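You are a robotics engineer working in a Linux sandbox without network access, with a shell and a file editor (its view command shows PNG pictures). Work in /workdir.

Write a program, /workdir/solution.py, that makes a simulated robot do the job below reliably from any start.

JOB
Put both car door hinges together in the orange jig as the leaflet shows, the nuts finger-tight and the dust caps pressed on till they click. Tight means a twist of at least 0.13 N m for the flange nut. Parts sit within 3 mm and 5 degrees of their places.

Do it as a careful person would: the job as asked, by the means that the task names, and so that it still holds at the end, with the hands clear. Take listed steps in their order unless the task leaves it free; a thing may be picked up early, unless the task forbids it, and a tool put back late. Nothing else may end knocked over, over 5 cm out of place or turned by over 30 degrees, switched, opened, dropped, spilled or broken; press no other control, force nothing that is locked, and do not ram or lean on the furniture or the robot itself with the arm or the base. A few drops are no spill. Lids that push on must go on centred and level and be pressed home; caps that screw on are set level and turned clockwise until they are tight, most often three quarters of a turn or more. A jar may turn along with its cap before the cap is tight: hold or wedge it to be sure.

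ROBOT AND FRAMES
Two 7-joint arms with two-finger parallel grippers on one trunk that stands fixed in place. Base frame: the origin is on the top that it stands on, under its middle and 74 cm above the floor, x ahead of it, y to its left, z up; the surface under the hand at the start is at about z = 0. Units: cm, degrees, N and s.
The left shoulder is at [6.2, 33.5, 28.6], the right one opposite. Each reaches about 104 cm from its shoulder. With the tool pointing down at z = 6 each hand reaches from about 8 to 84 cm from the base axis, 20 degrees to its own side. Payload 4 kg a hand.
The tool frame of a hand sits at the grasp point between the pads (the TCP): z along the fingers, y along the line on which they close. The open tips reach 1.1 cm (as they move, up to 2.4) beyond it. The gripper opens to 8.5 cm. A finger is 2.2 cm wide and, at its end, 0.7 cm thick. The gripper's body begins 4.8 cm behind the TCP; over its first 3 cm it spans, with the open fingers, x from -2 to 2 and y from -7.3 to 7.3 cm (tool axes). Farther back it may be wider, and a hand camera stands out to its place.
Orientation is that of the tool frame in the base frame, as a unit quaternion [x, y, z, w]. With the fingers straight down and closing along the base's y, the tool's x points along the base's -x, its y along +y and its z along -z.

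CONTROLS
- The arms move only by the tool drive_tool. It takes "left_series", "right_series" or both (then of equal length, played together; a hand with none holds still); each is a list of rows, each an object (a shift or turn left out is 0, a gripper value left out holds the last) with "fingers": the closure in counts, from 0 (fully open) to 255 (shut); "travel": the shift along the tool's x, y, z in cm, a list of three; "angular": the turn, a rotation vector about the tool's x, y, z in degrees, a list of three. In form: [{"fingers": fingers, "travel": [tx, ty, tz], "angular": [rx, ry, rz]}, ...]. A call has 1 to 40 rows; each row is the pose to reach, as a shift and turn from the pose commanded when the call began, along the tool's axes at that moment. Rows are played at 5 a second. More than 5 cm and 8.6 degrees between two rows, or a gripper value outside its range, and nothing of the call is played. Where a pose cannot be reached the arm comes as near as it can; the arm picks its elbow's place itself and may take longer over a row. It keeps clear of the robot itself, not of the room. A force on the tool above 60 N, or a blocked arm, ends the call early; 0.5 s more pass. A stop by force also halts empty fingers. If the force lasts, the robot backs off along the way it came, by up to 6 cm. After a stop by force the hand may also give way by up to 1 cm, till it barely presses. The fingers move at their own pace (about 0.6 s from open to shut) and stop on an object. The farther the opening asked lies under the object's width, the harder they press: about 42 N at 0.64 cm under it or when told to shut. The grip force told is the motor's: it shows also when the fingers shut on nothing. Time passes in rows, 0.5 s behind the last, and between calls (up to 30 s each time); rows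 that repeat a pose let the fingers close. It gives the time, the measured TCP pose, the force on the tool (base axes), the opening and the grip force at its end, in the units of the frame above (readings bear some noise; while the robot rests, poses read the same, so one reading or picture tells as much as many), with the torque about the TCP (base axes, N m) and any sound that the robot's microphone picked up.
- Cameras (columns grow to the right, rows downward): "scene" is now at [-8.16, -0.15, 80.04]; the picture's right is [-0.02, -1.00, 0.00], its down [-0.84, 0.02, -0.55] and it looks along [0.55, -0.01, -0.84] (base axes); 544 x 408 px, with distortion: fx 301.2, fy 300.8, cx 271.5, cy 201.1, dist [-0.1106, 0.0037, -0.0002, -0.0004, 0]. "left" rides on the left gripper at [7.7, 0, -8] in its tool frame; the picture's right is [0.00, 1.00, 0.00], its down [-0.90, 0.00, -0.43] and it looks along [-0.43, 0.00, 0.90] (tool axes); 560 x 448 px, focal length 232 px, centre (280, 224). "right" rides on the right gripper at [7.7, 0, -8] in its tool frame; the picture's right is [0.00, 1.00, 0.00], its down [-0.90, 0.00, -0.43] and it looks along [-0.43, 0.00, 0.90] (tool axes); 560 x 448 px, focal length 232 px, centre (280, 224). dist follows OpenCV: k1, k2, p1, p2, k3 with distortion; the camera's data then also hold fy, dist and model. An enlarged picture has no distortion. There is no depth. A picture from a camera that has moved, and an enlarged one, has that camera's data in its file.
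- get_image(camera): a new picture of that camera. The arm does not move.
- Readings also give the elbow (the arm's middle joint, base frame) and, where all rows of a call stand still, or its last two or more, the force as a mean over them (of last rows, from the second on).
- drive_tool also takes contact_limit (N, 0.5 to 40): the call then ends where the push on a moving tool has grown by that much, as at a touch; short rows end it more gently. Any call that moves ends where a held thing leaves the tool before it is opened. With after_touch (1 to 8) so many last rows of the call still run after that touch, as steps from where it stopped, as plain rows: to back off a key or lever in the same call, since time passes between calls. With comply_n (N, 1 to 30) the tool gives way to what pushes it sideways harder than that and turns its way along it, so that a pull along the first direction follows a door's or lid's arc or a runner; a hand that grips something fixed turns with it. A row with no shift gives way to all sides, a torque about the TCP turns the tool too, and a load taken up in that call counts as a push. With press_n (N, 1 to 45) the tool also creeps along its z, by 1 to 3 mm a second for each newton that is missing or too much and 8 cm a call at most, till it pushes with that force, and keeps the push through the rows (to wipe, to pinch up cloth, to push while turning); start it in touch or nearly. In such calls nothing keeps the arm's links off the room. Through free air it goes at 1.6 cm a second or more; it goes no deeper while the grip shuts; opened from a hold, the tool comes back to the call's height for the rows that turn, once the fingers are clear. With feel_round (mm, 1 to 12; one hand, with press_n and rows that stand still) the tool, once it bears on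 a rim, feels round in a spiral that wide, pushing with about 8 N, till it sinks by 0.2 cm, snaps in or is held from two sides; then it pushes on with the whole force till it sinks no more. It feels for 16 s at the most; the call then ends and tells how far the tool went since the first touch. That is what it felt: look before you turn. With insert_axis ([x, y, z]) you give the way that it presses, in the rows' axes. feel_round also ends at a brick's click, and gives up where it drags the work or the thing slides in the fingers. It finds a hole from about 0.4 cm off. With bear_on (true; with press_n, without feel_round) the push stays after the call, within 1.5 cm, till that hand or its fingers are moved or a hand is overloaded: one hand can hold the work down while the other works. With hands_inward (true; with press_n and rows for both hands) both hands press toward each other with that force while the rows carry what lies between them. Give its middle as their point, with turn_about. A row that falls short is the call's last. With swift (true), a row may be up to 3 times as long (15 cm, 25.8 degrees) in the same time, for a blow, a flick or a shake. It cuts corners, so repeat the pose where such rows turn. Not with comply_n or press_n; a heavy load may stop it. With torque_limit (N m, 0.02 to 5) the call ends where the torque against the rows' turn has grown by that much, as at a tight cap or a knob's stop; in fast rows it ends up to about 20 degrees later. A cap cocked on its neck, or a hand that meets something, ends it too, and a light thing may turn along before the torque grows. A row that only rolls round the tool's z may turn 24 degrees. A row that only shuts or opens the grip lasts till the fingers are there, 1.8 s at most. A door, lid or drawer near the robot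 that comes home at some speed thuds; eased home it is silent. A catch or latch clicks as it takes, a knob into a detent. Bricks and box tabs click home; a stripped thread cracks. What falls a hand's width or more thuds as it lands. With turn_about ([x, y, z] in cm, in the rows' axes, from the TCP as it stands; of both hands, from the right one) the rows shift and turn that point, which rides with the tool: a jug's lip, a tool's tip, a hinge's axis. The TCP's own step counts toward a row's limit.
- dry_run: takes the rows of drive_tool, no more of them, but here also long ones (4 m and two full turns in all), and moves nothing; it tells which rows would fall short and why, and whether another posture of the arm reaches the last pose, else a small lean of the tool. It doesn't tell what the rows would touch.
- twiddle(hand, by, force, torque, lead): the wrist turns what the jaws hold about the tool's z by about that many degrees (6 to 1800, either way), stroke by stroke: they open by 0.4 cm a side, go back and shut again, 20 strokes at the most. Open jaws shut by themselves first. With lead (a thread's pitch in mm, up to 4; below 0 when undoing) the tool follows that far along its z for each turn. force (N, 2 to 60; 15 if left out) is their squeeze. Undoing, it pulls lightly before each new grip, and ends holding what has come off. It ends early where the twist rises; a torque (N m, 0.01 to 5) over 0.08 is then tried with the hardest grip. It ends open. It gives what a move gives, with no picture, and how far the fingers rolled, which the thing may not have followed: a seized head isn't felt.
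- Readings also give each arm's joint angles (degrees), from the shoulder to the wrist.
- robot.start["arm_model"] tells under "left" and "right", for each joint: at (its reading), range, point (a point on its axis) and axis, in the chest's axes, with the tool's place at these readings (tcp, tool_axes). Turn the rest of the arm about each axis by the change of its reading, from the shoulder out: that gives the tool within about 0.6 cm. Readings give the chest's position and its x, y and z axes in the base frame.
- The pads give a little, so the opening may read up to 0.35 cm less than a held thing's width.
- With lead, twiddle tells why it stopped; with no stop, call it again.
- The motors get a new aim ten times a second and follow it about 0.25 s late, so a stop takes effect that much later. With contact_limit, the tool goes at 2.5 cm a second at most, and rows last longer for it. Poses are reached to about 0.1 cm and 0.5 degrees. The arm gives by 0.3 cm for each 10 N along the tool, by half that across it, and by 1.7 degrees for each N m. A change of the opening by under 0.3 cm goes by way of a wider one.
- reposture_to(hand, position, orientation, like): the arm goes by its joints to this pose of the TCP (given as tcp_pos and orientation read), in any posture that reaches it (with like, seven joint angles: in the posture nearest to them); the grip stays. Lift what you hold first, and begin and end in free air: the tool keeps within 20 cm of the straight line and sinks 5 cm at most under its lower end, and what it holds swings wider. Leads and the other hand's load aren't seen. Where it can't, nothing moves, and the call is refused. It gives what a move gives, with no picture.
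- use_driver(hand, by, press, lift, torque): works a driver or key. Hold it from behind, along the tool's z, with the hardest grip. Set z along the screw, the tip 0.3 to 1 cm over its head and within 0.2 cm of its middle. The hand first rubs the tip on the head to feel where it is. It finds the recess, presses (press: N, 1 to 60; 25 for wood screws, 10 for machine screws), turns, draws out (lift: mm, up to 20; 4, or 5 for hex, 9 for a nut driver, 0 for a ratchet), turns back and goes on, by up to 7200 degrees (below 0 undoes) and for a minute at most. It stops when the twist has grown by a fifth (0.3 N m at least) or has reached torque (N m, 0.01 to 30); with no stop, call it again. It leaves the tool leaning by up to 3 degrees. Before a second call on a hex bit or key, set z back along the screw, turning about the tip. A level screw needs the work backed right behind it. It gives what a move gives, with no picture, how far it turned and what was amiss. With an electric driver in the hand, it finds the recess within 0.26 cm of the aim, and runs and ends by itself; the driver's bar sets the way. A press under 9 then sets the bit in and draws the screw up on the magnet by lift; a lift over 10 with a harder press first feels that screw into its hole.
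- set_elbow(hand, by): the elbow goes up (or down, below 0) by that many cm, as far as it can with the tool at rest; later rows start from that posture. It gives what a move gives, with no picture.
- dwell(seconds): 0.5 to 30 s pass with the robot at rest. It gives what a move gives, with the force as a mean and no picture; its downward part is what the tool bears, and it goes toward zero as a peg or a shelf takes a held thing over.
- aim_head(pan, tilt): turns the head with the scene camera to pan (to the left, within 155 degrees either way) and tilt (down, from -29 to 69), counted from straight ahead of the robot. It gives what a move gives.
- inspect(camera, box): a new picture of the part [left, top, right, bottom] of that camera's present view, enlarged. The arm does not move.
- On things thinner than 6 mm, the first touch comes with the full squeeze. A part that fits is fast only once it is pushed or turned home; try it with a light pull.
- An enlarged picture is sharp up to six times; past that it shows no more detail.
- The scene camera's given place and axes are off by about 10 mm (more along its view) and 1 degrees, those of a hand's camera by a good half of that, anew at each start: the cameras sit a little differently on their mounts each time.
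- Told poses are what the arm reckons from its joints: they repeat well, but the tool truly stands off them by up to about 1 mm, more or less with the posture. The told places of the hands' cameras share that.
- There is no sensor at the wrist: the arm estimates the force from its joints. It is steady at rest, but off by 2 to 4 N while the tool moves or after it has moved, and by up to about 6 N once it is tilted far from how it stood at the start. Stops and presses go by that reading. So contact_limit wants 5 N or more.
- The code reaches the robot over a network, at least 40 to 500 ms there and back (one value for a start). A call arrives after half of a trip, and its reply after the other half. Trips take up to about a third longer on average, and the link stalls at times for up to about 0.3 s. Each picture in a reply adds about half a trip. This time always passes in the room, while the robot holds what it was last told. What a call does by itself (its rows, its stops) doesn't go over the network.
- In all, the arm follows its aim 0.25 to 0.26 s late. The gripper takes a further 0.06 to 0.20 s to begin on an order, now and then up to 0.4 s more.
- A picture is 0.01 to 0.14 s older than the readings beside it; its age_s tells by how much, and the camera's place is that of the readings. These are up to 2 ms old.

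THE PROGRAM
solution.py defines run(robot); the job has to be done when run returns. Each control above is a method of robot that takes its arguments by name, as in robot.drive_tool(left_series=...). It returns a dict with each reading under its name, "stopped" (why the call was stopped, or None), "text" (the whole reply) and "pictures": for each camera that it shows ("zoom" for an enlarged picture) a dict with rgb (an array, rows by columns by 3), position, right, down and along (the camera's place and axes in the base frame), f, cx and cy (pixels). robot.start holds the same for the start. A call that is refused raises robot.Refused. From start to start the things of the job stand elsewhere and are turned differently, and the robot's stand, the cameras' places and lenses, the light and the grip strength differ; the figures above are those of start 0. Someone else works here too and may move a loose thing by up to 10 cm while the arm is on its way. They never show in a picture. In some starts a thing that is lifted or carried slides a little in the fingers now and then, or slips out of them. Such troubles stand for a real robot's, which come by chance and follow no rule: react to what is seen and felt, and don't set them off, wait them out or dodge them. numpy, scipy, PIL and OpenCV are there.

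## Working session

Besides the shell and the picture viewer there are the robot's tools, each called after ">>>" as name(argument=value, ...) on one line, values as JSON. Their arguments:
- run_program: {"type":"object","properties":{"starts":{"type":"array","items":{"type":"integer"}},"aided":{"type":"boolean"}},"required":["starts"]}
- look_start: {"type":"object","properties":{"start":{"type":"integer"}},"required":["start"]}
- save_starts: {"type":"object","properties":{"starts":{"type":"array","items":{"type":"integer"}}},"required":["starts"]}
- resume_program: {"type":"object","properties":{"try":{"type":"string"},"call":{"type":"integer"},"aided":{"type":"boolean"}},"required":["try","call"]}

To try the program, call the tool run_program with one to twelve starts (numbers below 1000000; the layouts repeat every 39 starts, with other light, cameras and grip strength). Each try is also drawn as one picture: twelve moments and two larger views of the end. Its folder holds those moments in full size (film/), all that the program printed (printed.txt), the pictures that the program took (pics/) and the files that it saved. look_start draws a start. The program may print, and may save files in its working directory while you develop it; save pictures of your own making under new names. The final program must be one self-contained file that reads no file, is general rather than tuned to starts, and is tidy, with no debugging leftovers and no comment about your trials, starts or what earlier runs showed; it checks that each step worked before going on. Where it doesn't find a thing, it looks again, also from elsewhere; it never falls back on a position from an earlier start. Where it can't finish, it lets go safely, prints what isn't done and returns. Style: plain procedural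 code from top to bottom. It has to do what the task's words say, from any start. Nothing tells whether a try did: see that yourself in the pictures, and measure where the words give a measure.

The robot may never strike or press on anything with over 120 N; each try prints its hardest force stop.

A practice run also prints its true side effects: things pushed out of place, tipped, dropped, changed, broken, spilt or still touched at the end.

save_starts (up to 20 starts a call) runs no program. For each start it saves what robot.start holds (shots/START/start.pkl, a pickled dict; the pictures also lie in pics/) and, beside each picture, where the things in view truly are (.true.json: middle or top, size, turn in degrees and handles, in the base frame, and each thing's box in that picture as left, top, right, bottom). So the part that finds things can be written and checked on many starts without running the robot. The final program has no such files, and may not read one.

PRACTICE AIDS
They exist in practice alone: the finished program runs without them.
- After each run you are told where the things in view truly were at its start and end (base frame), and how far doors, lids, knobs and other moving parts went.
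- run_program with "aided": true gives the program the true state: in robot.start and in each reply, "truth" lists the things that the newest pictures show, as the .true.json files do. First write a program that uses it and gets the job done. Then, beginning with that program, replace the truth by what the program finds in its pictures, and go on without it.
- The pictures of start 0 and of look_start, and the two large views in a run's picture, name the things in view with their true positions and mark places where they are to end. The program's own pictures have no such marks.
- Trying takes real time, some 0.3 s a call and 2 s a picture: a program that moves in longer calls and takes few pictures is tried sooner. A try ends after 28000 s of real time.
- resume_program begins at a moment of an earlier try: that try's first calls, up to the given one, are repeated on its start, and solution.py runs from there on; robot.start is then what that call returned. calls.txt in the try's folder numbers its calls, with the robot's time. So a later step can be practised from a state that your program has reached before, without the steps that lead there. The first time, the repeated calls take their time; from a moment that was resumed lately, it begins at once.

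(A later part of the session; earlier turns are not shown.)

View /workdir/m458b.png

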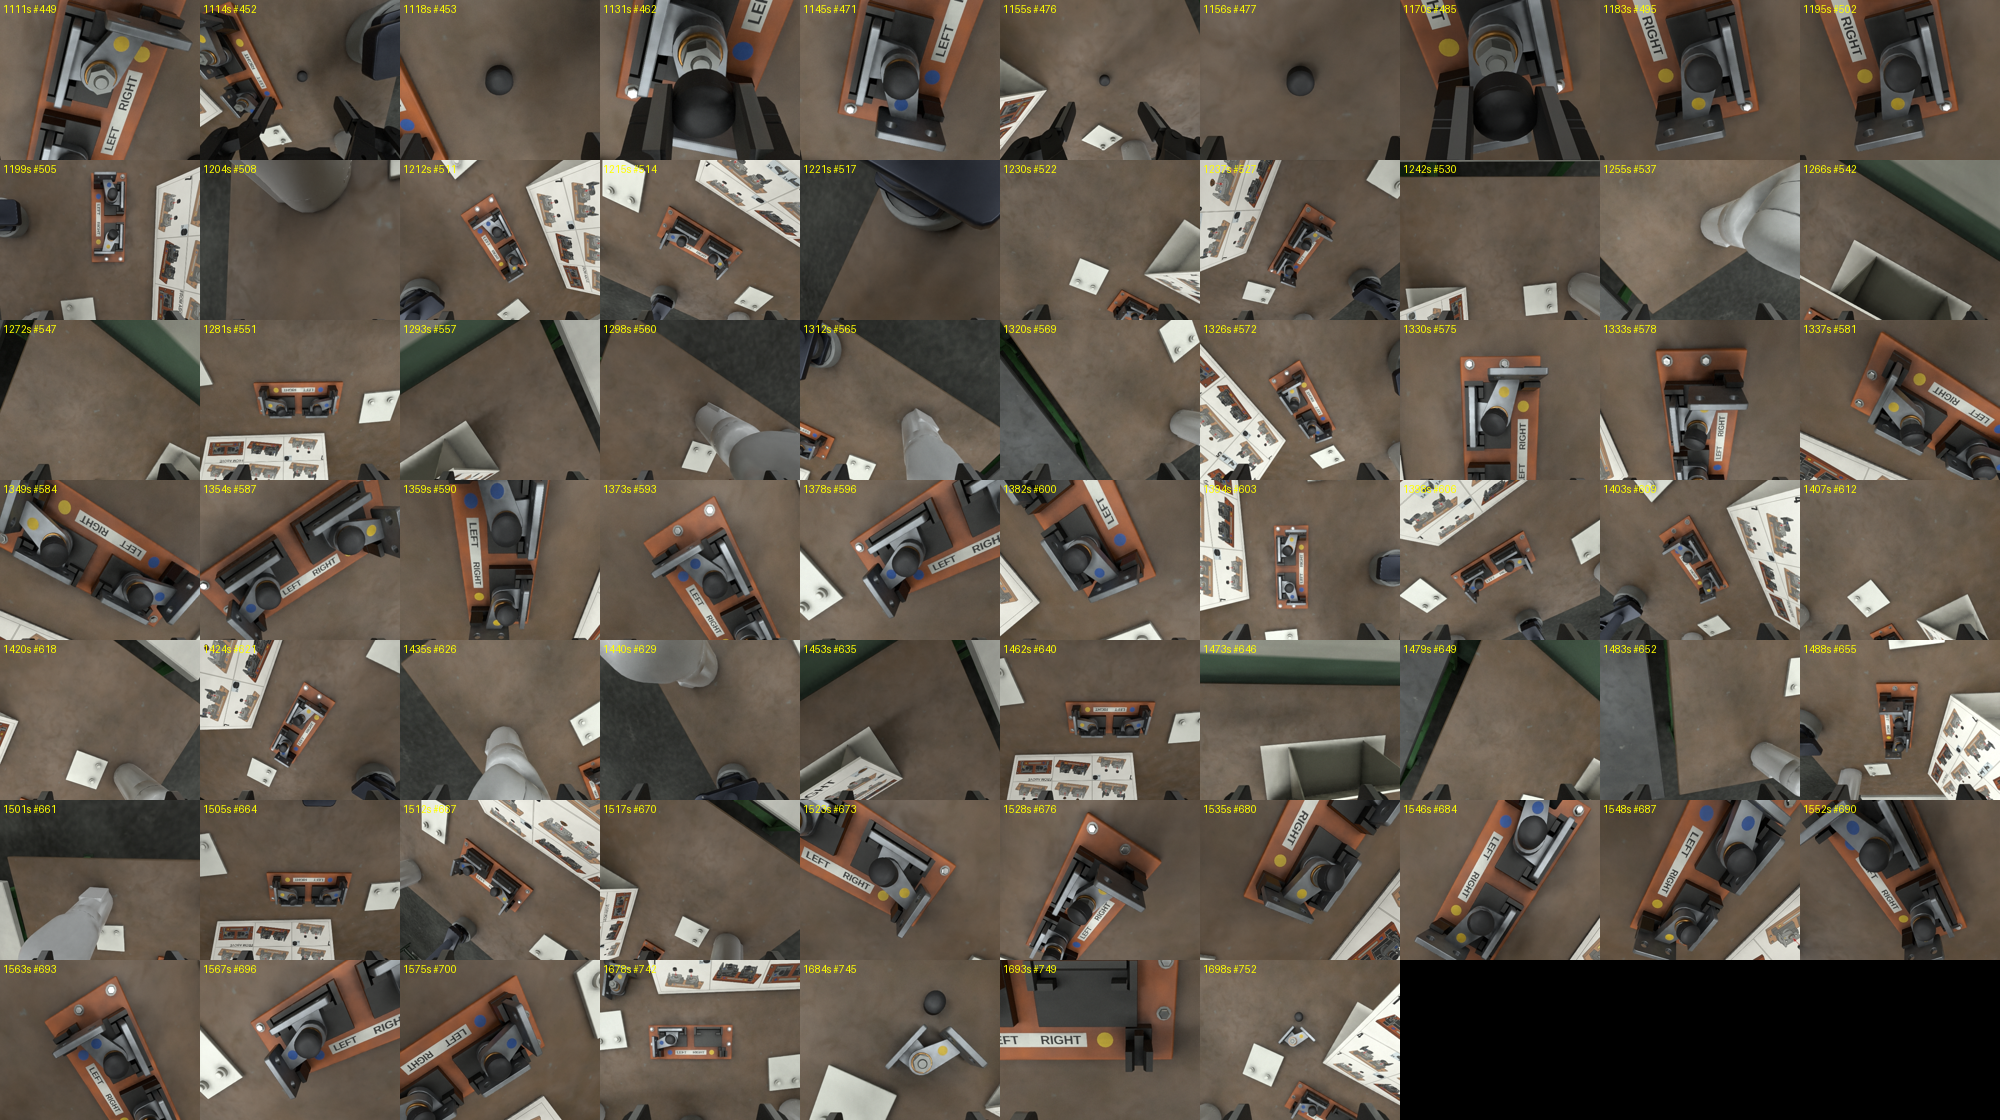

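```bash
cd /workdir; python3 - <<'E'
from PIL import Image, ImageDraw
r='runs/035_start458/pics/'
names=['471','495','502','578','587','676']
a=Image.new('RGB',(560*3,448*2))
for k,n in enumerate(names):
    im=Image.open(r+n+'_zoom.png').convert('RGB').resize((560,448)).point(lambda v:min(255,int(255*(v/255)**0.7))); ImageDraw.Draw(im).text((3,3),n,fill=(255,255,0)); a.paste(im,(k%3*560,k//3*448))
a.save('m458c.png')
E
awk '$2>1118 && $2<1200' runs/035_start458/calls.txt | tr '\n' ';'; cmp solution.py runs/035_start458/solution.py && echo same
```

```text
402 1118.3 s inspect;403 1120.2 s dry_run;404 1121.9 s drive_tool;405 1125.6 s drive_tool;406 1126.9 s drive_tool;407 1128.0 s drive_tool;408 1128.2 s dry_run;409 1130.5 s drive_tool;410 1130.7 s inspect;411 1132.3 s drive_tool;412 1133.2 s drive_tool;413 1135.9 s drive_tool;414 1138.6 s drive_tool;415 1141.4 s drive_tool;416 1142.5 s drive_tool;417 1142.8 s dry_run;418 1144.5 s drive_tool;419 1144.7 s inspect;420 1145.6 s dry_run;421 1149.7 s drive_tool;422 1149.9 s dry_run;423 1154.6 s drive_tool;424 1154.8 s inspect;425 1156.0 s inspect;426 1156.8 s dry_run;427 1158.7 s drive_tool;428 1162.4 s drive_tool;429 1163.5 s drive_tool;430 1164.6 s drive_tool;431 1164.8 s dry_run;432 1170.1 s drive_tool;433 1170.4 s inspect;434 1171.8 s drive_tool;435 1172.7 s drive_tool;436 1175.4 s drive_tool;437 1178.1 s drive_tool;438 1180.0 s drive_tool;439 1181.1 s drive_tool;440 1181.3 s dry_run;441 1183.0 s drive_tool;442 1183.2 s inspect;443 1185.5 s drive_tool;444 1188.3 s drive_tool;445 1191.0 s drive_tool;446 1192.8 s drive_tool;447 1193.0 s dry_run;448 1194.7 s drive_tool;449 1194.9 s inspect;450 1195.9 s dry_run;451 1198.4 s drive_tool;452 1198.6 s inspect;same
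```

View /workdir/m458c.png

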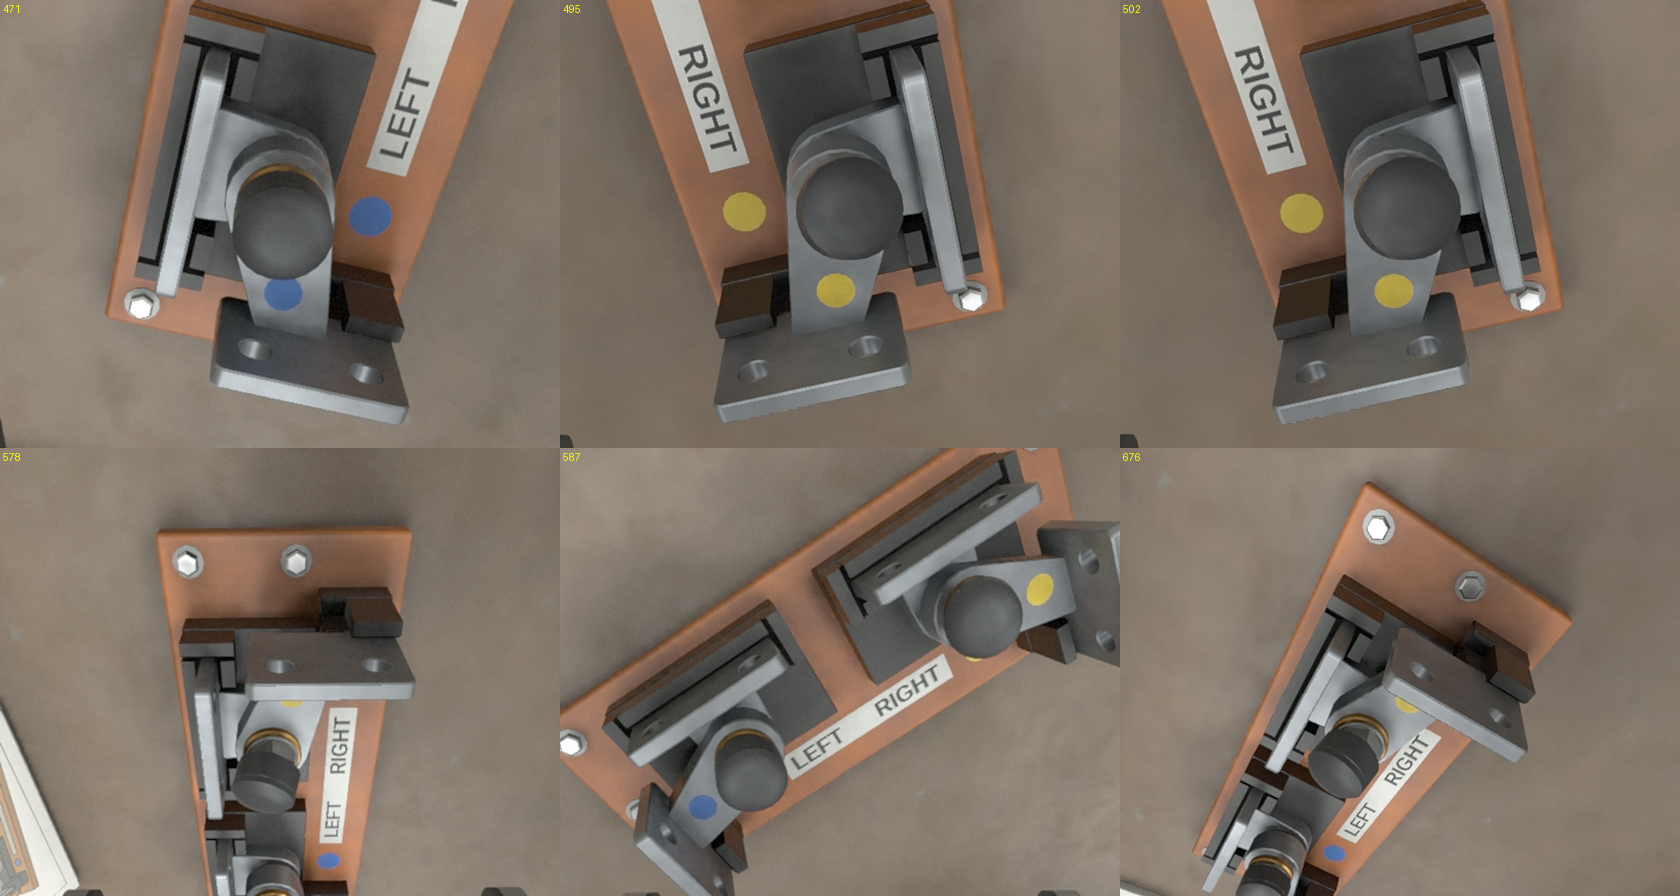

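```bash
cd /workdir; python3 - <<'E'
import glob,os
from PIL import Image, ImageDraw
runs=sorted(glob.glob('runs/035_start*'))
num=lambda p:int(os.path.basename(p).split('_')[0])
W,H=300,240
a=Image.new('RGB',(W*6,H*4))
for k,r in enumerate(runs):
    for j,p in enumerate((max(glob.glob(r+'/pics/*.png'),key=num),sorted(glob.glob(r+'/film/*.png'))[-1])):
        im=Image.open(p).convert('RGB').resize((W,H)); ImageDraw.Draw(im).text((4,4),r[-3:],fill=(255,255,0)); a.paste(im,((k%3*2+j)*W,k//3*H))
a.save('end_035.png')
E
echo slips; grep -c "left the tool" runs/03[45]_start*/printed.txt | grep -v ":0"; cat runs/03[45]_start*/printed.txt | grep -c "left the tool"; echo missed; cat runs/03[45]_start*/printed.txt | grep -c "closed to"
```

```text
slips
runs/034_start400/printed.txt:2
runs/034_start409/printed.txt:3
runs/034_start412/printed.txt:3
runs/034_start415/printed.txt:2
runs/034_start427/printed.txt:1
runs/035_start458/printed.txt:1
runs/035_start464/printed.txt:1
runs/035_start470/printed.txt:1
14
missed
6
```

View /workdir/end_035.png

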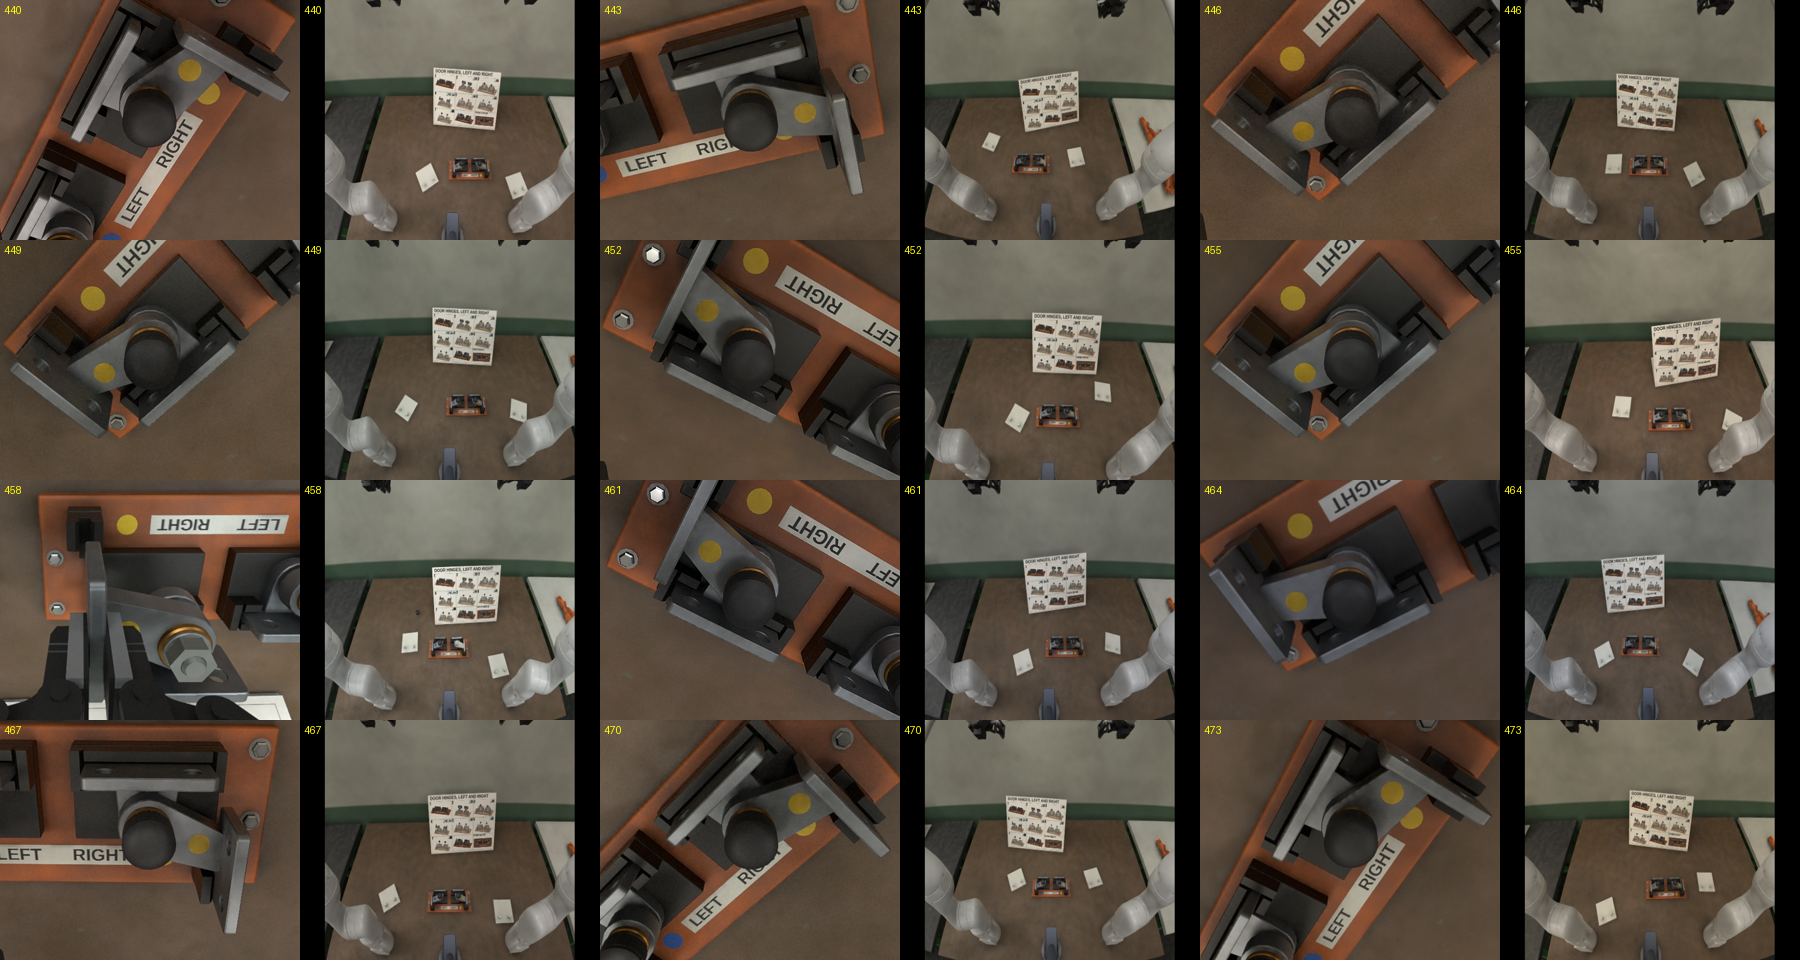

